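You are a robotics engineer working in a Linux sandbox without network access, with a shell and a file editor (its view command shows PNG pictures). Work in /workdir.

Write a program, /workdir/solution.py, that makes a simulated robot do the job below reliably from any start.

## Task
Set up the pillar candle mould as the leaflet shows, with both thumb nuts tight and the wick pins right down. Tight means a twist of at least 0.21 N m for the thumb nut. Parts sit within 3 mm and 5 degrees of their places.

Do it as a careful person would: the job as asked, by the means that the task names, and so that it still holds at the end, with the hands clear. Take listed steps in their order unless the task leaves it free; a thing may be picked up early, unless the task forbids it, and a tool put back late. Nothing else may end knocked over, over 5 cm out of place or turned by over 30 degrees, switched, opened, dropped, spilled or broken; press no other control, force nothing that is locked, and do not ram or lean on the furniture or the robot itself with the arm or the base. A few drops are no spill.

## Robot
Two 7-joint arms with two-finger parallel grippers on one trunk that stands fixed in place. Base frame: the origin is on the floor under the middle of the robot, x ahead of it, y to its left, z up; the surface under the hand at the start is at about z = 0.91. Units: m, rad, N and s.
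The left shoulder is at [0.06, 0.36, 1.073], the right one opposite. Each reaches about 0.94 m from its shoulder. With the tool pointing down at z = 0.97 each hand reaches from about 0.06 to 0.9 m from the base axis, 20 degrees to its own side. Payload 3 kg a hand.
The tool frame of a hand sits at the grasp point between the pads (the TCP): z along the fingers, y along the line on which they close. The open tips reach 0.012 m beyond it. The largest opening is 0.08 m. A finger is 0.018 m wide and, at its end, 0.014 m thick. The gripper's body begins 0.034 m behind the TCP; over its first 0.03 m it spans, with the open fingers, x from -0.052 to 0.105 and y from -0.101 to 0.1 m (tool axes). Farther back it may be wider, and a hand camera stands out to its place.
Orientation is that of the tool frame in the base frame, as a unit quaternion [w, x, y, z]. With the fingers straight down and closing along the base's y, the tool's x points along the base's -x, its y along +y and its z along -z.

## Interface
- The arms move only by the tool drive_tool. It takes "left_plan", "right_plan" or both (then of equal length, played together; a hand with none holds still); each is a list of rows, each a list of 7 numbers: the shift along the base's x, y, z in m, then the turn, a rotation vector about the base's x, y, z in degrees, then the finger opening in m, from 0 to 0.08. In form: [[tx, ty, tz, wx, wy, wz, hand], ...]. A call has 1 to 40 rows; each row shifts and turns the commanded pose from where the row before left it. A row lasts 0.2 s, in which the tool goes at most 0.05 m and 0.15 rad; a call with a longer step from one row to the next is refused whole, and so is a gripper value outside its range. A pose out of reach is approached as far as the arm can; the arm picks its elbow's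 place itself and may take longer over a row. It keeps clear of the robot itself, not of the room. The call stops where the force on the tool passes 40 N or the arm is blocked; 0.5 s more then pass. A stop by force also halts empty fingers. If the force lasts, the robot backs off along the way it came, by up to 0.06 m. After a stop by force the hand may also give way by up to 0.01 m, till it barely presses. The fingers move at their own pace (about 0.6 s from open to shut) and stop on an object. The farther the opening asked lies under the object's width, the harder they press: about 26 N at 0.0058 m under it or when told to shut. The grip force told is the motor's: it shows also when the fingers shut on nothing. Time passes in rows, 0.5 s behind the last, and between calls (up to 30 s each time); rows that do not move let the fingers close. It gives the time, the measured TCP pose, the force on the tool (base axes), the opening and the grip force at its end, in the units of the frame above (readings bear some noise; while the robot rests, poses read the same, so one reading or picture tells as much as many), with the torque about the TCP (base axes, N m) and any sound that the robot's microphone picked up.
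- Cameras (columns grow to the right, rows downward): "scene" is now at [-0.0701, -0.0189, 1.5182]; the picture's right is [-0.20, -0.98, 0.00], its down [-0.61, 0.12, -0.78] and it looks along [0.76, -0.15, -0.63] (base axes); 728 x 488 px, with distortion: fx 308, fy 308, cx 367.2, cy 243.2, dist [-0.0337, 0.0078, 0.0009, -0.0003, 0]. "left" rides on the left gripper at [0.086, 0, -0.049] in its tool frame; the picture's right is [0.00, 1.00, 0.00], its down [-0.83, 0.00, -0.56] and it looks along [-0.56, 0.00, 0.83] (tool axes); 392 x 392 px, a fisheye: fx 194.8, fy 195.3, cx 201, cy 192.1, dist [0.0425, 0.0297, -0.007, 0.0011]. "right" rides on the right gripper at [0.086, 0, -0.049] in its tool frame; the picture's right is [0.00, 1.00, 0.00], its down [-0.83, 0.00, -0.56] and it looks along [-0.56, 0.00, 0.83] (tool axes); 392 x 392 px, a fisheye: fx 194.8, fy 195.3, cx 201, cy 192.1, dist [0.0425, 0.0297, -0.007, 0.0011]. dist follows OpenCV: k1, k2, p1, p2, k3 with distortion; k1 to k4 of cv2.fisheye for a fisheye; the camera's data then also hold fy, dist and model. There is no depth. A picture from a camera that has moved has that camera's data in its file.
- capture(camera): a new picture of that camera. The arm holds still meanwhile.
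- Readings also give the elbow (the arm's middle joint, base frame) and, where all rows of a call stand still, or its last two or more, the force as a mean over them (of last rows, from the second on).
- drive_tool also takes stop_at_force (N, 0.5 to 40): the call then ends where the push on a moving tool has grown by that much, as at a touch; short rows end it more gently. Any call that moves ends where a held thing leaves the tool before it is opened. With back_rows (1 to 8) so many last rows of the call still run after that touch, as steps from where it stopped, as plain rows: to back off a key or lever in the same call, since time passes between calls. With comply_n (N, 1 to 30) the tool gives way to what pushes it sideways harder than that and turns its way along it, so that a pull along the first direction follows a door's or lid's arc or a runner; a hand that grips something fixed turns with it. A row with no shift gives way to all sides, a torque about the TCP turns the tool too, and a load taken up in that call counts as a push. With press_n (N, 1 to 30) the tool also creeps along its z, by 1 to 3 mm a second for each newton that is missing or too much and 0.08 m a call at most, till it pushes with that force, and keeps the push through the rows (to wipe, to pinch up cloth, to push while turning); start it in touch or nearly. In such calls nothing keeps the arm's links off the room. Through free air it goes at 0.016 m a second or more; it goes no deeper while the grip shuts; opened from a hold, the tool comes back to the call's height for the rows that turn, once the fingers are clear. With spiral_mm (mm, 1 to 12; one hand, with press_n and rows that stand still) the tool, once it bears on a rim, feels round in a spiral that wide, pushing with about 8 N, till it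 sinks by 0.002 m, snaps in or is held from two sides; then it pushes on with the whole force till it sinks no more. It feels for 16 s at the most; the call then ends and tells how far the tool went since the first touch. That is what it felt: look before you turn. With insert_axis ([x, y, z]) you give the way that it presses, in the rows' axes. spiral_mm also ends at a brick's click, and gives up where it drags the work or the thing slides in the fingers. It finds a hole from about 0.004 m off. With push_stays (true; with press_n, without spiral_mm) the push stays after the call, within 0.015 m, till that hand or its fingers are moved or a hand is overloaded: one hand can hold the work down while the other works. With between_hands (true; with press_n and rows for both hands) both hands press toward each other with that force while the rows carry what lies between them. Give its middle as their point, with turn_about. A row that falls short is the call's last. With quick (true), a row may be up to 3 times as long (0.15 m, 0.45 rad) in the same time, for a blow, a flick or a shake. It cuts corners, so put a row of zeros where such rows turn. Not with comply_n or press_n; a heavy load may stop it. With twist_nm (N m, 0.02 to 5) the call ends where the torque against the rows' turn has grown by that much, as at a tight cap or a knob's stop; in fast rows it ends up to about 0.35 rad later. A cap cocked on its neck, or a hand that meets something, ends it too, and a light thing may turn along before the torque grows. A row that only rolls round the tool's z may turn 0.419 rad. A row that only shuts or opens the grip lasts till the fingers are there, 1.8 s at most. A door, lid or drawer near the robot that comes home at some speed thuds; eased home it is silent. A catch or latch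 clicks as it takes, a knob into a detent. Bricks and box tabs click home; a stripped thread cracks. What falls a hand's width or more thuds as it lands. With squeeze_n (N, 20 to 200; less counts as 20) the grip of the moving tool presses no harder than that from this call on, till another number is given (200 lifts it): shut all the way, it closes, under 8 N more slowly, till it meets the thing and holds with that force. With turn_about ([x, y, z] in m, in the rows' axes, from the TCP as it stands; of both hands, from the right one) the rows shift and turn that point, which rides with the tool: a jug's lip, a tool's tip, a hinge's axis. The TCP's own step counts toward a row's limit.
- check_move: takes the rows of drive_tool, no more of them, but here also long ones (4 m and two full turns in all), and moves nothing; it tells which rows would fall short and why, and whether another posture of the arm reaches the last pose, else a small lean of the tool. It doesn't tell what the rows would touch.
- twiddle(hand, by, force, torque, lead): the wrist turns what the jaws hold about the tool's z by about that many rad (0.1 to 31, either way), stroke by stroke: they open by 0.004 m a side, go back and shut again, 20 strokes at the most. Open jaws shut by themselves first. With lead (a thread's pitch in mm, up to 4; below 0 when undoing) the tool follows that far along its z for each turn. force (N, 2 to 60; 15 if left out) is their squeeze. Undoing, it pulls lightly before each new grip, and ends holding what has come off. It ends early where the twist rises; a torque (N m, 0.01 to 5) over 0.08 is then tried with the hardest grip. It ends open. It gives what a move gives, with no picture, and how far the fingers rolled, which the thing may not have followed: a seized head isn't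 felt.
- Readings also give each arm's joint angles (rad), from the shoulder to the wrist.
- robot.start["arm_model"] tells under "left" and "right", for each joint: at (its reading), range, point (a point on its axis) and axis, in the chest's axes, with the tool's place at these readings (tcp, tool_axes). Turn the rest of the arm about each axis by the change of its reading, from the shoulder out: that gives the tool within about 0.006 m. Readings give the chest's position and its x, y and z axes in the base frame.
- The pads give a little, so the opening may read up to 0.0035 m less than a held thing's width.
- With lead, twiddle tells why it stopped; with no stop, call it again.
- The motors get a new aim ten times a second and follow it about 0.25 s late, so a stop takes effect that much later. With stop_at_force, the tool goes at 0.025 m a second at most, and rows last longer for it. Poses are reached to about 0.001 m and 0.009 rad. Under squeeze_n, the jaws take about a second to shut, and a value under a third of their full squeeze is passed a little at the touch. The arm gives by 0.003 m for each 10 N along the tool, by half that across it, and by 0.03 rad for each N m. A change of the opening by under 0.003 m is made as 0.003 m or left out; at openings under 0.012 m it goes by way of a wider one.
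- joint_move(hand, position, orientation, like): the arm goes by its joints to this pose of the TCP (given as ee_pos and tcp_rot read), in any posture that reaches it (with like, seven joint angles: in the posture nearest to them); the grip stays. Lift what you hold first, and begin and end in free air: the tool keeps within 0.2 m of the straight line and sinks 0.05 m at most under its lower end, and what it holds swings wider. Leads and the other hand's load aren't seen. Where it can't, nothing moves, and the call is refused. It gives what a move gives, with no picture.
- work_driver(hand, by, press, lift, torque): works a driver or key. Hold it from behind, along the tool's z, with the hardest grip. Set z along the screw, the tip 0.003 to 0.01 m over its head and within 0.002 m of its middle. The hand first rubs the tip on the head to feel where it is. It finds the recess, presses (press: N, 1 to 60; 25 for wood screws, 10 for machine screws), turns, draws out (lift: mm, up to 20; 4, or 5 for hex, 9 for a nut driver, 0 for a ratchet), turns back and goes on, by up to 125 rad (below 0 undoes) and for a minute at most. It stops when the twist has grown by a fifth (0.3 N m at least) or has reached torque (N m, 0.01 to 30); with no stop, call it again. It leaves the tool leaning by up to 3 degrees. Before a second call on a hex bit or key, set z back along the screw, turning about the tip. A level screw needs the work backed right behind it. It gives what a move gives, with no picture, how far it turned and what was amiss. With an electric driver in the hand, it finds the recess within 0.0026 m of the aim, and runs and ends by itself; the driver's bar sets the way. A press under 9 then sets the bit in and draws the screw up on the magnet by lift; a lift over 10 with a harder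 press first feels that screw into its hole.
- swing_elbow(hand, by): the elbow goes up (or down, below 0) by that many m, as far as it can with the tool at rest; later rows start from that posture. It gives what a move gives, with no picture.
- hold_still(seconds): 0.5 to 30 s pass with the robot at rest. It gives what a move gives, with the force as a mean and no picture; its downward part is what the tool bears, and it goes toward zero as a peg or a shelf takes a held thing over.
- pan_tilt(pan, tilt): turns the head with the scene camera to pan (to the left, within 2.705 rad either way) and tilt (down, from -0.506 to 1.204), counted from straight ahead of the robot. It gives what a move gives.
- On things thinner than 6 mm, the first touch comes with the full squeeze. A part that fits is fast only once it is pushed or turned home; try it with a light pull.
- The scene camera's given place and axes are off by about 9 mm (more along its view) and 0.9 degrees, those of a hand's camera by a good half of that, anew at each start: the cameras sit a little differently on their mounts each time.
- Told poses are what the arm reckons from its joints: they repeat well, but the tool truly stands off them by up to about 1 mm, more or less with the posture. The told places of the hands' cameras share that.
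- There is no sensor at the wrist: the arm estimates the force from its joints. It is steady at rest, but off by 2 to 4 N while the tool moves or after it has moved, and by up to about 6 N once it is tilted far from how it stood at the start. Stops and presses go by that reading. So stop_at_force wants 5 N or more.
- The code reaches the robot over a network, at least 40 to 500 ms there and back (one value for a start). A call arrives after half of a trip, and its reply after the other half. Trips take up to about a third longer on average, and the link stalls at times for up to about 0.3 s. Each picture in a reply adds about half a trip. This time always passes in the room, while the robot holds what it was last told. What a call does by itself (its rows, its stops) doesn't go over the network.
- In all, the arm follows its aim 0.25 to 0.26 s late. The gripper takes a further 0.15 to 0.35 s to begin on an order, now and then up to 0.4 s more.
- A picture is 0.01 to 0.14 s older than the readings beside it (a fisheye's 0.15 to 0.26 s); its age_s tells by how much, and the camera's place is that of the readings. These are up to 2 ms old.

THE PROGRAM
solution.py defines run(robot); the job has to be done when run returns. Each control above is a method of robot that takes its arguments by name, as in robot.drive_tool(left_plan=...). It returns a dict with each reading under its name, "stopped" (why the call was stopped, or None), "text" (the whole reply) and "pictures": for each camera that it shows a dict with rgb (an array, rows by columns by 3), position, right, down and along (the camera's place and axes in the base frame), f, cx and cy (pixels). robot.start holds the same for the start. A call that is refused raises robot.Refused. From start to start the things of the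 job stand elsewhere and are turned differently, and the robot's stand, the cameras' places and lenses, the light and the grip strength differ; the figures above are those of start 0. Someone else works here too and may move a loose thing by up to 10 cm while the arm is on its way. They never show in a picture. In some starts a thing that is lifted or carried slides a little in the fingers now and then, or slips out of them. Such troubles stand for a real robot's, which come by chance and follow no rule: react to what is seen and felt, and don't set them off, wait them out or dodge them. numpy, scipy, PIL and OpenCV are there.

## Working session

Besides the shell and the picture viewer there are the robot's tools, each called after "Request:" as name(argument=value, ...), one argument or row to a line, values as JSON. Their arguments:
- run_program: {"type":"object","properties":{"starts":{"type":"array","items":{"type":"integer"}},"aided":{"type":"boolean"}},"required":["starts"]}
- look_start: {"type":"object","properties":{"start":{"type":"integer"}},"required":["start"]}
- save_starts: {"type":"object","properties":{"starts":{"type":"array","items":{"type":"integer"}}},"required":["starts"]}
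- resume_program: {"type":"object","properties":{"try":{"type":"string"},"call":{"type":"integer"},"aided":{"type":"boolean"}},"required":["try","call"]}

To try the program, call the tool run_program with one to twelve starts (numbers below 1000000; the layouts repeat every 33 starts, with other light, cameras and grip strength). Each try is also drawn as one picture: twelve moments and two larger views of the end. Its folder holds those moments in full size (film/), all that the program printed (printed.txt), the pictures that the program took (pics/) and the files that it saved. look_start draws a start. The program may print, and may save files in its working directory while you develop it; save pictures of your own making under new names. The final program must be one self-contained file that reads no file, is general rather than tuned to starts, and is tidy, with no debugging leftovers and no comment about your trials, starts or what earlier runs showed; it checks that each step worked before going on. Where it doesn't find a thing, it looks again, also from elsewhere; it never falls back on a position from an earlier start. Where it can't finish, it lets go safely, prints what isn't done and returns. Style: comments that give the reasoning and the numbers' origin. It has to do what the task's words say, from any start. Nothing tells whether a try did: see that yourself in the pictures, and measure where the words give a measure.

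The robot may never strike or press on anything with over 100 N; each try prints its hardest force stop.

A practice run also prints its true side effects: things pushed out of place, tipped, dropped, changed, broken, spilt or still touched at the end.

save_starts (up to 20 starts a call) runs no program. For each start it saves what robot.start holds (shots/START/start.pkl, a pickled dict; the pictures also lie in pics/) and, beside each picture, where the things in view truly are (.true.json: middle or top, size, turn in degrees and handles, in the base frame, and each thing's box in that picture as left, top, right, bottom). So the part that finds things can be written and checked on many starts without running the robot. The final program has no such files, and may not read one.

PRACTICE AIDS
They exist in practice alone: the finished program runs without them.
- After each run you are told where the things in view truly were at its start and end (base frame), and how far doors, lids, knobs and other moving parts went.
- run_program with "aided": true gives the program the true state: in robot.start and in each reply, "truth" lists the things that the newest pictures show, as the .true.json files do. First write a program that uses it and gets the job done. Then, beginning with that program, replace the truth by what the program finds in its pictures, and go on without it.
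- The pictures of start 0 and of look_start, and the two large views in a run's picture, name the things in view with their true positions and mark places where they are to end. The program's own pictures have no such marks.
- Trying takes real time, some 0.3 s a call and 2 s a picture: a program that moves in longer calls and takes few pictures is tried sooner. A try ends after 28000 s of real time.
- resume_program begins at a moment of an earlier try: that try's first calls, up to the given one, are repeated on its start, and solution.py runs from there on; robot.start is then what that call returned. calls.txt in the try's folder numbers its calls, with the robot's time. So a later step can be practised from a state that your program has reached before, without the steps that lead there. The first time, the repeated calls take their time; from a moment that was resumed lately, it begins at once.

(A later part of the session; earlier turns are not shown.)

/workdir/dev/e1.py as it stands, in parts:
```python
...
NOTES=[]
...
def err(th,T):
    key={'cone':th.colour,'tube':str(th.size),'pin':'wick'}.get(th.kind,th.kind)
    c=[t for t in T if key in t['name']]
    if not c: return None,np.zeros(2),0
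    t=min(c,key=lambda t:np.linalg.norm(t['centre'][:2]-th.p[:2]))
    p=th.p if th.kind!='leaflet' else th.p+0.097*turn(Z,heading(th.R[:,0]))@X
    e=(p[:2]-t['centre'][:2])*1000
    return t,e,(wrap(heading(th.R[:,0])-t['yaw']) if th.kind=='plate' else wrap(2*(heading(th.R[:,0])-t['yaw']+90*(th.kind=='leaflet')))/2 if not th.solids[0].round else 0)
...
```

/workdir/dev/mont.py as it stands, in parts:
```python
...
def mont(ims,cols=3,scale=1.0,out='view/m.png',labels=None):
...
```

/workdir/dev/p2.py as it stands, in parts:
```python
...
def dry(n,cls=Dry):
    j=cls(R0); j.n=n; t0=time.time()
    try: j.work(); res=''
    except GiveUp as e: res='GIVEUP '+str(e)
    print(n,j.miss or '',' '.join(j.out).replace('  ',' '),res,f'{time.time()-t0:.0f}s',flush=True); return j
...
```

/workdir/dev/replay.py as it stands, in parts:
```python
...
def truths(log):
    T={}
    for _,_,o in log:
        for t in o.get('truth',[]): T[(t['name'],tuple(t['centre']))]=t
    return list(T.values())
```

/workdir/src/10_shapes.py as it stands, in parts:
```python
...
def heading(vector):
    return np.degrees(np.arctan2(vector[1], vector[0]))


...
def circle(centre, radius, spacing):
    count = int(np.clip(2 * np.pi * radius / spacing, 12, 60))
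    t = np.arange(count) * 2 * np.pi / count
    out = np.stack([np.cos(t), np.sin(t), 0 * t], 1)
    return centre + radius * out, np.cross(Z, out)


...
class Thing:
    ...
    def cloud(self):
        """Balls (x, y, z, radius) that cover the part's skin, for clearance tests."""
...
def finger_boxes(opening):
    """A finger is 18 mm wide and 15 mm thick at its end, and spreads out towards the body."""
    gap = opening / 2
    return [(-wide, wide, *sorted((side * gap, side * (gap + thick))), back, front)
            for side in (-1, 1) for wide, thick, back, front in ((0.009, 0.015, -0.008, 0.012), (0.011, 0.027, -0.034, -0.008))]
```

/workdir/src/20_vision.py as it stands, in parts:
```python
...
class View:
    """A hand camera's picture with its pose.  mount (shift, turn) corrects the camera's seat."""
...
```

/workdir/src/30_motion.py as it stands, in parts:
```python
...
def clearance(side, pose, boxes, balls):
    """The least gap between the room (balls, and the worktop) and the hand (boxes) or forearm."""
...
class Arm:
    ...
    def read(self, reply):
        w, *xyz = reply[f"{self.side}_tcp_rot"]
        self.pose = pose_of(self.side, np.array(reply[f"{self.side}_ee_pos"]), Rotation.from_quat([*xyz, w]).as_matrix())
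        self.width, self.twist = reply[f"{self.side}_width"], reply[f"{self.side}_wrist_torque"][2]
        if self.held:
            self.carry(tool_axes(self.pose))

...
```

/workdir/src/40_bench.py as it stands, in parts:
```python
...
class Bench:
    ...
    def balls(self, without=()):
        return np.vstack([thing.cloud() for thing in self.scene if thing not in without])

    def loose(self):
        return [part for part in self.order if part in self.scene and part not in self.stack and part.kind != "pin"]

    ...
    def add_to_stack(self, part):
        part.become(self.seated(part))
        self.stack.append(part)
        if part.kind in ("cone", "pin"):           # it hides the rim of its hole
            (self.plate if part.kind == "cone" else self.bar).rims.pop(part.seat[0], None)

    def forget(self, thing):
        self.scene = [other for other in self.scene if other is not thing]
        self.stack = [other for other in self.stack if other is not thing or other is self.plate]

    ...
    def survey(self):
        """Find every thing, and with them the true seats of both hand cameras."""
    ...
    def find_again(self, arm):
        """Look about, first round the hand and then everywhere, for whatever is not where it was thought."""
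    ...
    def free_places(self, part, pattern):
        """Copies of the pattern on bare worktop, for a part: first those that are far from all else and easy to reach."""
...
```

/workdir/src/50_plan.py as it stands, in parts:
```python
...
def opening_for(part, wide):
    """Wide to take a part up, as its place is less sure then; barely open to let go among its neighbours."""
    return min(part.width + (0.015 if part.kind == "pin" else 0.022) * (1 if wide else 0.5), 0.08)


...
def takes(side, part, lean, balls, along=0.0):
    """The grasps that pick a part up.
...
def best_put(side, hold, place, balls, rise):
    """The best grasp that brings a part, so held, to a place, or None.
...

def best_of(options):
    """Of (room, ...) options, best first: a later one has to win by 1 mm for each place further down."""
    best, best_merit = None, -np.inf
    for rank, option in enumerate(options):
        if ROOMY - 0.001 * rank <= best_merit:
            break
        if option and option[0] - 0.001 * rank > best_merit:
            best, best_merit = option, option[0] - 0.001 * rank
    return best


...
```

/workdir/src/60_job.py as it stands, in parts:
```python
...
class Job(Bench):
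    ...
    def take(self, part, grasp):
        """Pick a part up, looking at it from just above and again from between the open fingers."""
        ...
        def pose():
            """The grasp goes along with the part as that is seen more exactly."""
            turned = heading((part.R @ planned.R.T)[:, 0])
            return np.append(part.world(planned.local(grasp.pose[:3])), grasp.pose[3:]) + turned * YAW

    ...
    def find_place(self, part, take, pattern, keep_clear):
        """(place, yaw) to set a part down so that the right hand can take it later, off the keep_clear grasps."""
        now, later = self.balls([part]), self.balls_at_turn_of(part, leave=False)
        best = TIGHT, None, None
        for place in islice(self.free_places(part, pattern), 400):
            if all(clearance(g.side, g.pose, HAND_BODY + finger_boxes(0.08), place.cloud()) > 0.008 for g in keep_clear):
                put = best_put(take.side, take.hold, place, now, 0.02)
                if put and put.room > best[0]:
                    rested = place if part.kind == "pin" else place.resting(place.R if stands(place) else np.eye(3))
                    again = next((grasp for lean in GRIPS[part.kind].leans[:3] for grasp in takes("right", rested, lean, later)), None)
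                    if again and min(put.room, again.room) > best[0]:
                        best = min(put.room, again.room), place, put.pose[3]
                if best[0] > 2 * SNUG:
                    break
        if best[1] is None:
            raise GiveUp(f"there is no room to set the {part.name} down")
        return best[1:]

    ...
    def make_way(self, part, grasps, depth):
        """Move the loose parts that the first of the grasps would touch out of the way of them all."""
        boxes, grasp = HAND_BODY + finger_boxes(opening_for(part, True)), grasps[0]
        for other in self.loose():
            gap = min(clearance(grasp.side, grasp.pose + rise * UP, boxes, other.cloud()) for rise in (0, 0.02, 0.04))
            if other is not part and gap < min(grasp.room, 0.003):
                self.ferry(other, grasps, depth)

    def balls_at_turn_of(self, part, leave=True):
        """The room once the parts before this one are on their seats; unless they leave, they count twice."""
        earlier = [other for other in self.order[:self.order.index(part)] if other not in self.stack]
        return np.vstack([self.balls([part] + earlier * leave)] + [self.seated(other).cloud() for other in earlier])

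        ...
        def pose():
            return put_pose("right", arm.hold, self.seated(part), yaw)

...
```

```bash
        view = arm.look()
        self.sight_stack(view, leaders)
        copy = refined([view], part, self.scene, motions=LIFT)
        note('PLACED', part.name, (copy.p - part.p)[2] * 1000, copy.support, copy.sighted)
        if copy.support < GONE or (copy.support > SEEN and abs(copy.p[2] - part.p[2]) > 0.003):
            raise Mishap(f"the {part.name} does not sit on its seat", part)

    @staticmethod
    def press_home(arm, pose, entry, swing):
        """Go down to the height of pose until something bears 6 N; give how far short of it the hand is left.

        A stop takes 0.25 s, so the rows are short where a touch is to be expected: at the entry and at the seat.
        Once a pin's tip is in its hole, the hand goes back by swing, which sets the pin upright again.
        """
        def lower(height, stride, force):
            return arm.go(arm.aim + (pose[2] + height - arm.pose[2]) * UP, stride=stride, rest=1, stop_at_force=force)

        free = lower(max(entry - 0.006, 0), 0.0015, 6)
        if free and swing.any():
            arm.go(arm.aim - swing, stride=0.002, rest=1)
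        if free and entry > 0.02:
            free = lower(0.008, 0.004, 8)
        if free:
            lower(-0.0015, 0.0015, 6)
        for radius in (0.0008, 0.0012, 0.0016):
            short = arm.pose[2] - pose[2]
            if not 0.001 < short < entry - 0.0025:
                break
            # It is in but has caught: bear on it (3 mm make 10 N) and go round a small circle.
            note('rubs', short * 1000)
            middle = arm.aim - min(short + 0.001, 0.003) * UP
            ring = [middle + np.append(radius * turn(Z, angle) @ X, [0, 0, 0]) for angle in range(0, 361, 45)]
            arm.follow([middle] + ring + [middle], stop_at_force=20)
            lower(-0.0015, 0.0015, 6)
        return arm.pose[2] - pose[2]

    # ---- the thumb nuts

    def clamp(self):
        """Run both nuts down and tighten them by turns: one tightened alone levers the bar up."""
        for nut in self.nuts:
            self.run_down(nut)
        for nut in self.nuts[::-1]:
            self.wind(nut, 20, 20, 0)
        twists, held = {nut: 0.0 for nut in self.nuts}, 0
        for nut in self.nuts * 4:  # the stack may still settle, so go on until neither nut turns any more
            turned, twist = self.wind(nut, 45, 4, 32)
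            held = held + 1 if turned < 45 else 0              # the next corner is up to 30 degrees away
            twists[nut] = max(twists[nut] * bool(held), twist)
            if held >= 2 and min(twists.values()) > TIGHT_TWIST:
                break
        if min(twists.values()) < 0.21:
            raise GiveUp("the fingers slip on a nut before it is tight")
        print("The nuts hold " + " and ".join(f"{twist:.2f}" for twist in twists.values()) + " N m.")
        self.tight = True

    def go_to_nut(self, nut):
        """Bring the open fingers round a nut on its stud, wound back for a stroke; give the stroke's angle."""
        arm, opening = self.hand, opening_for(nut, False)
        yaws = middle_yaw("right", nut.p) + np.arange(YAW_RANGE - 4, -YAW_RANGE, -8.0)
        boxes, balls = HAND_BODY + finger_boxes(opening), self.balls([nut, self.bar, self.plate])
        free = "".join("+" if clearance("right", grasp_pose(nut, yaw, 0), boxes, balls) > 0.002 else " " for yaw in yaws)
        longest = max(free.split(" "), key=len)
        if len(longest) < 10:
            raise GiveUp("there is no room to turn a nut")
        yaw = yaws[free.index(longest)]
        self.use(arm)
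        if np.linalg.norm(arm.pose[:2] - nut.p[:2]) < 0.004 and arm.pose[2] < nut.p[2] + 0.02:
            arm.spin(yaw - arm.aim[3])
        else:
            arm.travel(grasp_pose(nut, yaw, 0) + 0.035 * UP, self.balls(), opening)
            self.sight_stack(arm.look())
        if not arm.feel(grasp_pose(nut, yaw, 0), 0.005, 8):
            raise Mishap("the fingers met something beside a nut")
        view = arm.look()
        self.sight_stack(view)
        copy = refined([view], nut, self.scene, (8, 5, 3, 2), LIFT)
        if copy.support < SEEN:
            raise Mishap("a nut does not show on its stud")
        nut.become(copy)
        note('nut', self.nuts.index(nut), self.gap(nut) * 1000, nut.support, nut.sighted, 8.0 * (len(longest) - 1))
        arm.go(arm.aim + np.append(nut.p[:2] - arm.pose[:2], np.zeros(4)))
        return 8 * (len(longest) - 1)

    def gap(self, nut):
        return nut.p[2] - self.bar.p[2] - BAR_HEIGHT

    def run_down(self, nut):
        """Spin a nut down in long strokes, of 1 mm each, while it is surely clear of the bar.

        The gap is seen to about 0.5 mm.  A long stroke on a nut that has stopped would drag the mould about.
        """
        arm = self.hand
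        for _ in range(30):
            sweep = self.go_to_nut(nut)
            degrees = min(sweep, (self.gap(nut) - 0.0007) / PITCH * 360)
            if degrees < 90:
                return
            sink = PITCH * degrees / 360
            arm.fingers(0.0, squeeze_n=20)
            arm.go(arm.aim - sink / 2 * UP)        # a turning row may not shift: push a little first, pull a little last
            arm.spin(-degrees)
            note('stroke', degrees, arm.twist, (arm.pose - arm.aim)[3])
            arm.fingers(opening_for(nut, False))
            nut.p = nut.p - sink * Z
        raise GiveUp("a nut does not run down its stud")

    def wind(self, nut, squeeze, step, onward):
        """Turn a nut in steps until it stands still, then the hand onward; give the turn till then and the peak twist.

        The nut has twelve flats.  Once it stands still the pads ride up its corners, which parts the
        fingers by 0.5 to 0.9 mm and gives the most twist that the grip can.
        """
        arm, total = self.hand, 0
        for _ in range(6):
            sweep = self.go_to_nut(nut)
            arm.spin(-8, rest=1)                   # shows how far the joint lags with no load
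            slack = (arm.pose - arm.aim)[3]
            arm.fingers(0.0, squeeze_n=squeeze)
            widths, twists, stopped = [arm.width], [0.0], None
            for turned in range(step, sweep - 8, step):
                arm.spin(-step, rest=1)
                widths.append(arm.width)
                # The told torque scatters by 0.09 N m; how far the arm yields is a second measure.
                twists.append((arm.twist + ((arm.pose - arm.aim)[3] - slack) / GIVE) / 2)
                ample = min(twists[-2:]) > AMPLE_TWIST
                if stopped is None and (ample or arm.width > min(widths) + 0.00035):
                    stopped = turned
                if ample or (stopped and turned >= stopped + onward):
                    break
            arm.fingers(opening_for(nut, False))
            note('wind', self.nuts.index(nut), squeeze, stopped, ' '.join(f'{t * 100:.0f}/{w * 1e4 - 280:.0f}' for t, w in zip(twists, widths)))
            if stopped:
                return total + stopped, np.convolve(twists, [0.5, 0.5], "valid").max()
            total += sweep
        raise GiveUp("a nut turns on and on")

    # ---- the end

    def withdraw(self):
        """Leave nothing in the fingers, and the hands clear."""
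        for step in (self.put_back, lambda: self.busy.held and self.let_go(self.busy, 0.05), lambda: self.park(self.busy)):
            try:
                step()
            except (Mishap, GiveUp) as trouble:
                print(f"While withdrawing: {trouble}.")


def run(robot):
    job = Job(robot)
    try:
        job.work()
    except (GiveUp, Mishap, robot.Refused) as trouble:
        print(f"Stopping: {trouble}.")
        note('GIVE UP', trouble)
    if job.scene:
        job.withdraw()
    undone = [part.name for part in job.order if part not in job.stack] + ["tightening the nuts"] * (not job.tight)
    print("Not done: " + ", ".join(undone) if undone else "The mould is set up.")
E
python3 - <<'E'
def sub(f,a,b):
    t=open(f).read(); assert t.count(a)==1,(f,a,t.count(a)); open(f,'w').write(t.replace(a,b))
f='/workdir/src/30_motion.py'
sub(f,'''    def spin(self, degrees):
        """Turn about the tool's own axis, which a row may do by 24 degrees."""
        self.follow([self.aim + degrees * YAW], degrees=23)
''','''    def feel(self, pose, stride, force):
        """Go to pose unless something is in the way.  The force is only an estimate, so a first stop may be false."""
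        return any(self.go(pose, stride, rest=2, stop_at_force=force) or np.linalg.norm((self.pose - pose)[:3]) < 0.002 for _ in range(2))

    def spin(self, degrees, rest=0):
        """Turn about the tool's own axis, which a row may do by 24 degrees."""
        self.follow([self.aim + degrees * YAW] * (1 + rest), degrees=23)
''')
E
cat > dev/p2.py <<'E'
import sys; A=sys.argv[1:]; sys.argv=sys.argv[:1]
exec(open('dev/e1.py').read()); exec(open('src/50_plan.py').read()); exec(open('src/60_job.py').read())
import json,os
t=open('dev/p1.py').read(); exec(t[t.index('def layout'):t.index('for n in map')].replace(" and n!=9",""))
class R0: start=pickle.load(open('shots/0/start.pkl','rb'))
class Dry(Job):
    def survey(s):
        S=layout(s.n)
        if not any(t.kind=='holder' for t in S): S.append(Thing('holder',None,np.mean([t.p for t in S if t.kind=='pin'],0)-0.006*Z,turn(Z,90)))
        for t in S:
            m=next((x for x in s.order+[s.plate,s.holder] if x.kind==t.kind and x.size==t.size and x not in s.scene),None)
            if m: m.p,m.R=t.p,t.R
            if m or t.kind=='leaflet': s.scene.append(m or t)
        for p in s.pins: p.R=s.holder.R@turn(Z,90)
        s.grid.top=((s.grid.xy[...,0]>0.47)&(s.grid.xy[...,1]<0.2)).astype(np.uint8); s.out=[]
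        s.miss=[p.name for p in s.order if p not in s.scene]
    def take(s,part,g): s.arms[g.side].held=part; s.arms[g.side].hold=g.hold; s.g=g
    def set_down(s,arm,place,yaw):
        p=arm.held; s.out.append(f'[{p.name} {s.g.side[0]}{s.g.pose[4]:.0f} {s.g.room*1000:.0f} {p.p[:2].round(2)}->{place.p[:2].round(2)}'+(f' t{p.tilt:.0f}->{place.tilt:.0f}' if p.tilt>5 else '')+']')
        if not stands(place): place=place.resting(turn(Z,heading(place.R[:,2])+90)@turn(X,87.2 if p.kind=='pin' else 0 if place.tilt<40 or (p.kind=='tube' and place.tilt>150) else 90 if place.tilt<140 else 180))
        p.become(place); arm.held=None
    def insert(s,part,yaw):
        put=best_put('right',s.g.hold,s.seated(part),s.balls([part]),0.01)
        s.add_to_stack(part); s.hand.held=None
        if s.g.room<0.004 or put.room<0.001 or s.g.pose[4] not in(0,10): s.out.append(f'{part.kind}{s.g.pose[4]:.0f}:{s.g.room*1000:.0f}/{put.room*1000:.0f}')
    def clamp(s):
        s.tight=True
        for n in s.nuts:
            n.p=n.p-THREAD*Z; yaws=middle_yaw("right",n.p)+np.arange(148,-152,-8.); b=s.balls([n,s.bar,s.plate])
            f=sum(clearance("right",grasp_pose(n,y,0),HAND_BODY+finger_boxes(0.04),b)>0.002 for y in yaws)
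            if f<len(yaws): s.out.append(f'sweep{f*8}')
def dry(n,cls=Dry):
    j=cls(R0); j.n=n; t0=time.time()
    try: j.work(); res=''
    except GiveUp as e: res='GIVEUP '+str(e)
    print(n,j.miss or '',' '.join(j.out).replace('  ',' '),res,f'{time.time()-t0:.0f}s',flush=True); return j
for n in map(int,A): dry(n)
E
export OMP_NUM_THREADS=1; (python3 dev/p2.py $(seq 0 16) > /tmp/a.txt 2>&1 &  python3 dev/p2.py $(seq 17 32) > /tmp/b.txt 2>&1; wait); cat /tmp/a.txt /tmp/b.txt | cut -c1-400
```

```text
0  cone20:6/10 [medium tube l10 10 [0.84 0.12]->[0.58 0.13]] pin10:2/10 pin10:2/10  3s
1  cone20:10/10 [medium tube l10 10 [0.81 0.12]->[0.64 0.06]] nut-10:10/10 pin10:2/10 pin10:4/10  4s
2  [medium cone l10 10 [0.83 0.12]->[0.56 0.11]] pin10:2/10 pin10:2/10  4s
3  cone20:7/10 [bar r10 9 [ 0.54 -0.2 ]->[ 0.51 -0.21]] [narrow tube l35 9 [ 0.88 -0.01]->[0.62 0.08]] pin10:3/10 pin10:2/10  3s
4  [narrow tube l20 10 [0.85 0.1 ]->[0.62 0.03]] nut-10:10/10 pin10:3/10 pin10:2/10  3s
5  cone-10:7/5 [medium cone l10 10 [0.84 0.08]->[0.67 0.06]] cone20:10/8 tube20:10/7 nut-10:3/10 pin10:2/10 pin10:2/10  5s
6  cone20:10/10 cone20:8/9 pin10:2/10 pin10:3/10  3s
7   GIVEUP there is no room to set the wide tube down 2s
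8  [bar r10 10 [ 0.53 -0.16]->[0.66 0.05]] [medium tube l45 10 [0.95 0.12]->[ 0.56 -0.26]] pin10:2/10 pin10:2/10  3s
9  pin10:3/10 pin10:2/10  2s
10  pin10:2/10 pin10:2/10  2s
11  [narrow tube r10 10 [ 0.78 -0.1 ]->[ 0.53 -0.03]] pin10:2/10 pin10:2/10  5s
12  pin10:3/10 pin10:2/10  3s
13  [medium cone l10 10 [0.74 0.14]->[0.61 0.06]] [bar r10 10 [ 0.54 -0.15]->[ 0.51 -0.13]] pin10:4/10 pin10:2/10  5s
14  [wide tube l30 10 [0.9 0.1]->[0.66 0.03]] pin10:3/10 pin10:2/10  3s
15  [bar r10 10 [ 0.55 -0.2 ]->[ 0.54 -0.19]] [medium tube l20 10 [0.89 0.12]->[0.59 0.11]] pin10:3/10 pin10:2/10  3s
16  [narrow cone l20 10 [0.89 0.11]->[0.51 0.11]] [bar r10 10 [ 0.54 -0.11]->[ 0.51 -0.11]] pin10:4/10 pin10:2/10  3s
17  cone30:5/7 [bar r10 10 [ 0.55 -0.14]->[ 0.51 -0.14]]  3s
18  cone-10:8/5 [bar r10 7 [ 0.63 -0.14]->[ 0.59 -0.05]] [narrow tube l20 10 [0.85 0.06]->[0.53 0.13]] tube20:10/7  4s
19  [medium cone l10 7 [0.79 0.05]->[0.61 0.05]] [bar r10 8 [ 0.56 -0.18]->[ 0.51 -0.14]] [wide tube l10 10 [0.82 0.15]->[0.64 0.06]] pin10:3/10 pin10:2/10  5s
20  [medium tube l10 10 [0.53 0.06]->[0.51 0.05]] [wide tube l10 10 [0.67 0.05]->[0.59 0.02]] [medium cone l45 9 [0.86 0.04]->[0.58 0.13]] cone-10:10/6 pin10:3/10 pin10:2/10  7s
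21  cone20:8/8 [bar r10 10 [ 0.58 -0.21]->[ 0.56 -0.21]] tube20:10/10 tube30:10/2 pin10:3/10 pin10:2/10  4s
22  [bar r10 10 [ 0.53 -0.21]->[ 0.51 -0.21]] [narrow tube l10 10 [0.84 0.11]->[0.64 0.05]]  3s
23  [medium tube l10 10 [0.79 0.09]->[0.56 0.11]] [medium cone l-20 10 [0.87 0.09]->[0.53 0.02]] pin10:3/10 pin10:2/10  5s
24  [medium tube l10 10 [0.82 0.1 ]->[0.67 0.02]] pin10:3/10 pin10:2/10  4s
25  cone-10:10/10 [medium tube l10 10 [0.83 0.15]->[0.67 0.02]] pin10:3/10 pin10:2/10  3s
26  cone30:7/8 GIVEUP neither hand can get at the narrow tube 2s
27  [bar r10 9 [ 0.56 -0.2 ]->[ 0.54 -0.21]] tube30:10/10 tube30:10/2 pin10:3/10 pin10:2/10  3s
28  [narrow cone l10 10 [0.84 0.16]->[0.62 0.14]] [narrow tube l20 10 [0.86 0.08]->[0.58 0.02]] pin10:3/10 pin10:2/10  4s
29  tube30:10/10 pin10:3/10 pin10:2/10  2s
30  [bar r10 10 [ 0.54 -0.2 ]->[ 0.53 -0.19]]  3s
31  [medium cone l30 10 [0.89 0.1 ]->[ 0.59 -0.35]] pin10:4/10 pin10:2/10  4s
32  [medium tube l10 10 [0.77 0.08]->[0.58 0.11]] [wide tube r10 10 [ 0.77 -0.02]->[0.7 0. ]] [medium cone l-20 10 [0.86 0.08]->[0.53 0.03]] pin10:3/10 pin10:2/10  6s
```

```bash
cd /workdir && cat > dev/p4.py <<'E'
import sys; B=sys.argv[1:]; sys.argv=sys.argv[:1]
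exec(open('dev/p2.py').read())
def plan_img(j,extra=()):
    S=900; im=np.full((int(0.7*S),int(1.0*S),3),255,np.uint8)
    def px(p): return (int((0.35-p[1])*S),int((1.1-p[0])*S))
    col={'red':(220,0,0),'yellow':(200,180,0),'blue':(0,0,220),'tube':(0,170,200),'bar':(0,160,0),'nut':(160,110,0),'leaflet':(200,200,200)}
    for t in j.scene:
        for b in t.cloud(): cv2.circle(im,px(b),1,col.get(t.colour,(80,80,80)),-1)
    for x in np.arange(0.4,1.11,0.1): cv2.putText(im,f'{x:.1f}',px((x,0.35)),0,0.4,(0,0,0))
    for y in np.arange(-0.6,0.31,0.1): cv2.putText(im,f'{y:.1f}',px((0.41,y)),0,0.4,(0,0,0))
    return im
if B:
    ims=[]
    for n in map(int,B):
        j=dry(n); ims.append(plan_img(j))
        for t in j.scene: print('  ',t.name,t.p.round(3),round(heading(t.R[:,0])),end=';')
        print()
    mont(ims,2,0.8)
E
python3 dev/p4.py 7 26
```

```text
7   GIVEUP there is no room to set the wide tube down 2s
   leaflet [ 0.852 -0.2    0.91 ] -2;   narrow cone [ 0.626 -0.214  0.922] 84;   medium cone [0.932 0.07  0.91 ] 0;   wide cone [0.566 0.049 0.91 ] 0;   bar [ 0.513 -0.202  0.91 ] 90;   holder [ 0.755 -0.341  0.91 ] 67;   plate [ 0.633 -0.15   0.91 ] 84;   nut [ 0.602 -0.317  0.91 ] 0;   nut [ 0.653 -0.513  0.91 ] 0;   narrow tube [0.776 0.006 0.91 ] 0;   medium tube [0.669 0.049 0.91 ] 0;   wide tube [0.703 0.141 0.91 ] 0;   pin [ 0.737 -0.383  0.916] 157;   pin [ 0.753 -0.341  0.916] 157;   pin [ 0.774 -0.295  0.916] 157;
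26  cone30:7/8 GIVEUP neither hand can get at the narrow tube 2s
   plate [ 0.725 -0.241  0.91 ] -91;   narrow cone [ 0.726 -0.177  0.922] -91;   narrow tube [0.928 0.038 0.91 ] 0;   medium cone [ 0.725 -0.241  0.922] -91;   medium tube [0.629 0.111 0.91 ] 0;   wide cone [ 0.724 -0.305  0.922] -91;   wide tube [0.761 0.085 0.91 ] 0;   bar [ 0.574 -0.226  0.91 ] -81;   pin [ 0.77  -0.453  0.916] 180;   pin [ 0.752 -0.499  0.916] 180;   pin [ 0.736 -0.539  0.916] 180;   nut [ 0.611 -0.433  0.91 ] 0;   nut [ 0.666 -0.496  0.91 ] 0;   leaflet [ 0.855 -0.2    0.91 ] 0;   holder [ 0.753 -0.497  0.91 ] 90;
```

View /workdir/view/m.png

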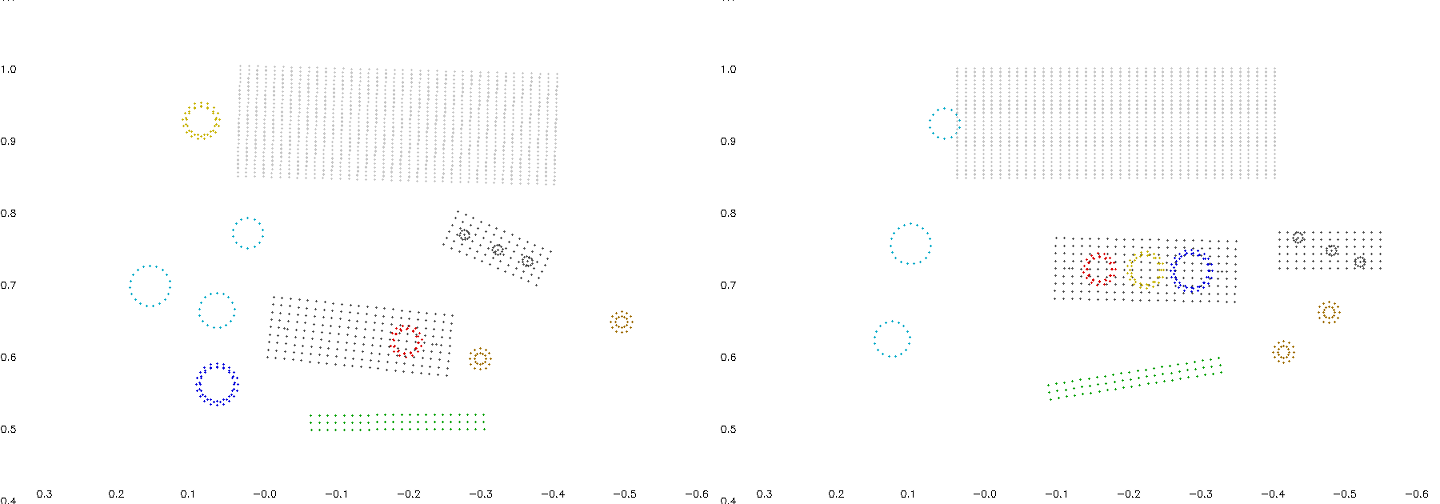

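```bash
cd /workdir && cat > /tmp/d7.py <<'E'
import sys; sys.argv=sys.argv[:1]
exec(open('dev/p4.py').read())
class D(Dry):
    def find_place(s,part,take,pattern,keep):
        print('place for',part.name,take.side,take.pose.round(2),take.room,[(g.side,g.pose.round(2),g.room) for g in keep])
        now=s.balls([part]); later=s.balls_at_turn_of(part,leave=False)
        P=list(s.free_places(part,pattern)); print(len(P))
        for place in P[:400:12]:
            c=min([clearance(g.side,g.pose,HAND_BODY+finger_boxes(0.08),place.cloud()) for g in keep] or [1])
            put=best_put(take.side,take.hold,place,now,0.02); a=next(takes('right',place,10,later),None)
            print('  ',place.p[:2].round(2),round(c,3),put and round(put.room,3),a and round(a.room,3))
        return Dry.find_place(s,part,take,pattern,keep)
dry(7,D)
E
python3 /tmp/d7.py | head -60; ls shots/26/pics
```

```text
place for wide tube left [  0.7    0.14   0.98 -63.79  10.     0.  ] 0.01 [('left', array([   0.93,    0.07,    0.93, -215.37,   50.  ,    0.  ]), np.float64(0.0028811881343801943))]
203
   [0.53 0.14] -0.026 0.01 0.01
   [ 0.53 -0.4 ] 0.003 None 0.01
   [ 0.56 -0.45] 0.003 None 0.01
   [ 0.59 -0.4 ] 0.003 None 0.01
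   [ 0.56 -0.38] 0.003 None 0.01
   [ 0.78 -0.18] 0.003 None 0.01
   [ 0.66 -0.43] 0.003 None 0.01
   [ 0.75 -0.19] 0.003 None 0.01
   [ 0.72 -0.46] 0.003 None 0.01
   [ 0.59 -0.38] 0.003 None 0.01
   [0.59 0.11] -0.024 0.01 0.01
   [ 0.74 -0.46] 0.003 None 0.01
   [ 0.7  -0.45] 0.003 None 0.01
   [0.72 0.11] -0.041 0.01 0.01
   [0.75 0.08] -0.038 0.01 0.007
   [ 0.75 -0.06] 0.003 0.01 0.01
   [ 0.78 -0.43] 0.003 None 0.009
7   GIVEUP there is no room to set the wide tube down 3s
000_left.json
000_left.png
000_left.true.json
000_right.json
000_right.png
000_right.true.json
000_scene.json
000_scene.png
000_scene.true.json
```

Request:
look_start(
  start=26,
)

```text
t: 0.0
left_ee_pos: [0.4849, 0.0163, 1.2795]
left_tcp_rot: [0.0, 0.0, 1.0, 0.0]
left_force: [0.0, 0.0, 0.0]
left_wrist_torque: [0.0, 0.0, 0.0]
left_width: 0.0799
left_grasp_force: 0.1
left_joint angles: [0.55, -0.016, 0.129, 1.552, 0.002, 1.606, 0.679]
left_elbow: [0.1201, 0.3109, 1.3901]
right_ee_pos: [0.41, -0.3427, 1.2337]
right_tcp_rot: [-0.001, 0.002, 1.0, 0.0]
right_force: [0.0, 0.0, 0.0]
right_wrist_torque: [0.0, 0.0, 0.0]
right_width: 0.0799
right_grasp_force: 0.0
right_joint angles: [0.033, -0.646, 0.012, 2.26, 0.007, 1.529, 0.044]
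right_elbow: [-0.0641, -0.363, 1.3749]
chest position: [-0.0001, -0.0001, 1.0731]
chest axes: [[1.0, 0.0, 0.0], [0.0, 1.0, 0.0], [0.0, 0.0, 1.0]]
head pan, tilt: [-0.209, 0.654]
pictures: runs/025_start26/pics/000_scene.png, runs/025_start26/pics/000_right.png, runs/025_start26/pics/000_left.png
```

View /workdir/runs/025_start26/pics/000_scene.png

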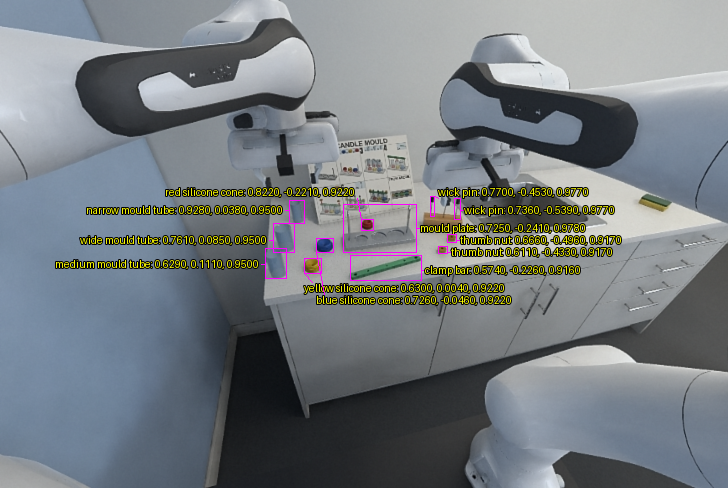

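```bash
cd /workdir && python3 - <<'E'
def sub(f,a,b):
    t=open(f).read(); assert t.count(a)==1,(f,a,t.count(a)); open(f,'w').write(t.replace(a,b))
f='src/60_job.py'
sub(f,'''            if all(clearance(g.side, g.pose, HAND_BODY + finger_boxes(0.08), place.cloud()) > 0.008 for g in keep_clear):
''','''            if not any(in_the_way(place, grasp, 0.08, 0.008) for grasp in keep_clear):
''')
sub(f,'''        boxes, grasp = HAND_BODY + finger_boxes(opening_for(part, True)), grasps[0]
        for other in self.loose():
            gap = min(clearance(grasp.side, grasp.pose + rise * UP, boxes, other.cloud()) for rise in (0, 0.02, 0.04))
            if other is not part and gap < min(grasp.room, 0.003):
''','''        for other in self.loose():
            if other is not part and in_the_way(other, grasps[0], opening_for(part, True), 0.003):
''')
f='src/50_plan.py'
sub(f,'''def best_of(options):''','''def in_the_way(thing, grasp, opening, margin):
    """Whether the hand would come within margin of a thing, at a grasp or on its way up from it."""
    balls, boxes = thing.cloud() + [0, 0, 0, margin], HAND_BODY + finger_boxes(opening)
    return any(clearance(grasp.side, grasp.pose + rise * UP, boxes, balls) < min(grasp.room, 0) for rise in (0, 0.03, 0.06))


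def best_of(options):''')
E
export OMP_NUM_THREADS=1; python3 dev/p2.py 7 20 32 | cut -c1-500
```

```text
7  [wide tube l10 10 [0.7 0.14]->[ 0.51 -0.02]] [medium cone l50 3 [0.93 0.07]->[ 0.56 -0.37]] [bar r10 10 [ 0.51 -0.2 ]->[ 0.62 -0.42]] pin10:2/10 pin10:4/10  13s
20  [medium tube l10 10 [0.53 0.06]->[0.58 0.03]] [wide tube l10 10 [0.67 0.05]->[0.51 0.05]] [medium cone l45 8 [0.86 0.04]->[0.58 0.14]] cone-10:10/6 pin10:3/10 pin10:2/10  6s
32  [medium tube l10 10 [0.77 0.08]->[0.58 0.11]] [wide tube r10 10 [ 0.77 -0.02]->[0.7 0. ]] [medium cone l-20 10 [0.86 0.08]->[0.53 0.03]] pin10:3/10 pin10:2/10  5s
```

```bash
cd /workdir && export OMP_NUM_THREADS=1; cat src/*.py dev/wrap.py > solution.py; python3 -m pyflakes solution.py 2>&1 | head; cat > dev/e4.py <<'E'
# offline: survey from a log's first captures, whatever the moves between them
import sys; A=sys.argv[1:]; sys.argv=sys.argv[:1]
exec(open('dev/e1.py').read()); exec(open('src/50_plan.py').read()); exec(open('src/60_job.py').read())
def load(r): return pickle.load(open(glob.glob(f'runs/{r}')[0]+'/log.pkl','rb'))
def view_at(L,i,b):
    side=L[i][1]['camera']; o=next(L[k][2] for k in range(i,-1,-1) if L[k][0]!='capture')
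    return View(L[i][2]['pictures'][side],o[side+'_ee_pos'],o[side+'_width'],b.arms[side].mount)
def surveyed(r):
    L=load(r); F=type('R',(),{'start':L[0][2]}); j=Job(F)
    end=int([l for l in open(glob.glob(f'runs/{r}')[0]+'/notes.txt') if 'mounts' in l][0].split()[1][1:])
    caps=[i for i in range(end+1) if L[i][0]=='capture']
    j.tour=lambda arm,poses:[view_at(L,caps.pop(0),j) for _ in poses if caps]
    j.look_round=lambda *a:[view_at(L,i,j) for i in caps]
    j.arms['left'].go=lambda *a,**k:None
    j.survey(); return j,L
if __name__=='__main__':
  for r in A:
    NOTES.clear(); t0=time.time(); j,L=surveyed(r); T=truths(L[:30]); E={}
    for t in j.scene: E.setdefault(t.kind,[]).append(err(t,T)[1:])
    print(r,f'{time.time()-t0:.0f}s',' '.join(f"{k}:{max(np.linalg.norm(e) for e,_ in v):.1f}" for k,v in E.items()),[n for n in NOTES if 'pin' in n])
E
python3 dev/e4.py 023_start13 023_start17 023_start24
```

```text
python3.13: No module named pyflakes
023_start13 10s leaflet:4.1 cone:0.7 bar:1.1 holder:0.6 plate:0.5 nut:1.1 tube:0.3 pin:2.3 ['identify pin 1.00/80t0* 0.98/102t0* 0.97/105t0*']
023_start17 9s leaflet:6.7 cone:1.1 bar:1.2 holder:0.6 plate:1.3 nut:0.6 tube:0.9 pin:2.3 ['identify pin 1.00/84t0* 0.98/123t0* 0.94/98t0*']
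023_start24 9s leaflet:17.6 cone:0.5 bar:0.5 holder:0.3 plate:0.8 nut:0.9 tube:0.8 pin:2.3 ['identify pin 1.00/91t0* 1.00/90t0* 0.98/97t0*']
```

```bash
cd /workdir && export OMP_NUM_THREADS=1; cat > dev/e5.py <<'E'
# offline: find_again on the pictures that followed a mishap.  args: run call n_in_stack lost_index
import sys; B=sys.argv[1:]; sys.argv=sys.argv[:1]
exec(open('dev/e4.py').read())
def test(r,call,n,lost):
    j,L=surveyed(r); NOTES.clear(); t0=time.time()
    for p in j.order[:n]: j.add_to_stack(p)
    for nut in j.nuts:
        if nut in j.stack and lost is None: nut.p=nut.p-THREAD*Z
    if lost is not None: j.forget(j.order[lost])
    caps=[i for i in range(call+1,len(L)) if L[i][0]=='capture']; used=[]
    def nxt(k): 
        c=[caps.pop(0) for _ in range(min(k,len(caps)))]; used.extend(c); return [view_at(L,i,j) for i in c]
    j.look_round=lambda *a:nxt(4); j.look_from=lambda arm,poses:nxt(len(poses))
    try: j.find_again(j.hand); res='ok'
    except GiveUp as e: res=str(e)
    print(r,res,f'{time.time()-t0:.0f}s',len(used),'stack',len(j.stack)-1); print('   '+'\n   '.join(NOTES))
    T=truths([L[i] for i in used])
    for t in [j.plate]+([j.order[lost]] if lost is not None else []):
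        tt,e,a=err(t,T); print('   =>',t.name,t.p,round(t.tilt),e.round(1),np.round(a,1),tt and (tt['tilt'],tt['centre']))
    return j
for a in B:
    r,c,n,l=a.split(','); test(r,int(c),int(n),None if l=='-' else int(l))
E
python3 dev/e5.py 023_start24,41,0,0 023_start17,339,7,7 023_start15,561,9,- 023_start23,570,9,- 023_start14,1024,9,- 2>&1 | cut -c1-200
```

```text
023_start24 ok 6s 4 stack 0
   find stack 0.88 [0.0519,0.1297,0.] -0.07
   identify narrow cone 0.00/0t0 0.00/0t0 0.00/0t0 0.00/0t90
   seat? narrow cone 0.97 127.00 [-0.6069,0.3691,2.2711] 9.52
   identify narrow cone 1.00/142t23* 1.00/138t26 1.00/143t27 1.00/111t150
   => plate [ 0.7737 -0.4796  0.91  ] 0 [-0.3 -0.6] -0.4 (0, [0.774, -0.479, 0.978])
   => narrow cone [ 0.7779 -0.418   0.9245] 23 [ 1.9 -3. ] 0 (0, [0.776, -0.415, 0.934])
023_start17 ok 4s 4 stack 7
   find stack 0.77 [-0.9839,-0.5356,0.] 0.73
   gone nut 0.00 101.00
   identify nut 1.00/90t180* 0.99/93t0 0.46/112t90 0.41/119t90 0.27/4t180
   seat? nut 0.00 131.00 [0.,0.,0.] 0.00
   identify nut 0.96/52t8* 0.96/52t8 0.96/52t7 0.96/51t7
   => plate [ 0.6627 -0.1442  0.91  ] 0 [-1.3 -0.2] 0.4 (0, [0.664, -0.144, 0.978])
   => nut [ 0.6494 -0.3927  0.925 ] 180 [-0.6  0.3] 0 (180, [0.65, -0.393, 0.917])
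023_start15 ok 1s 4 stack 9
   find stack 0.11 [-6.6193,-3.3713,0.] 0.97
   find stack 0.73 [-17.7758,37.275,0.] -11.08
   => plate [ 0.6646 -0.1305  0.91  ] 0 [ 0.6 -0.5] -0.3 (0, [0.664, -0.13, 0.978])
023_start23 ok 1s 4 stack 9
   find stack 0.14 [-6.8772,1.7419,0.] -2.65
   find stack 0.73 [-10.7086,40.0726,0.] -8.90
   => plate [ 0.6682 -0.1361  0.91  ] 0 [ 1.2 -1.1] 0.1 (0, [0.667, -0.135, 0.978])
023_start14 ok 1s 4 stack 9
   find stack 0.15 [1.6839,2.0642,0.] -9.72
   find stack 0.79 [3.9212,7.1629,0.] -16.39
   => plate [ 0.6663 -0.2103  0.91  ] 0 [-0.7 -0.3] -0.0 (0, [0.667, -0.21, 0.978])
```

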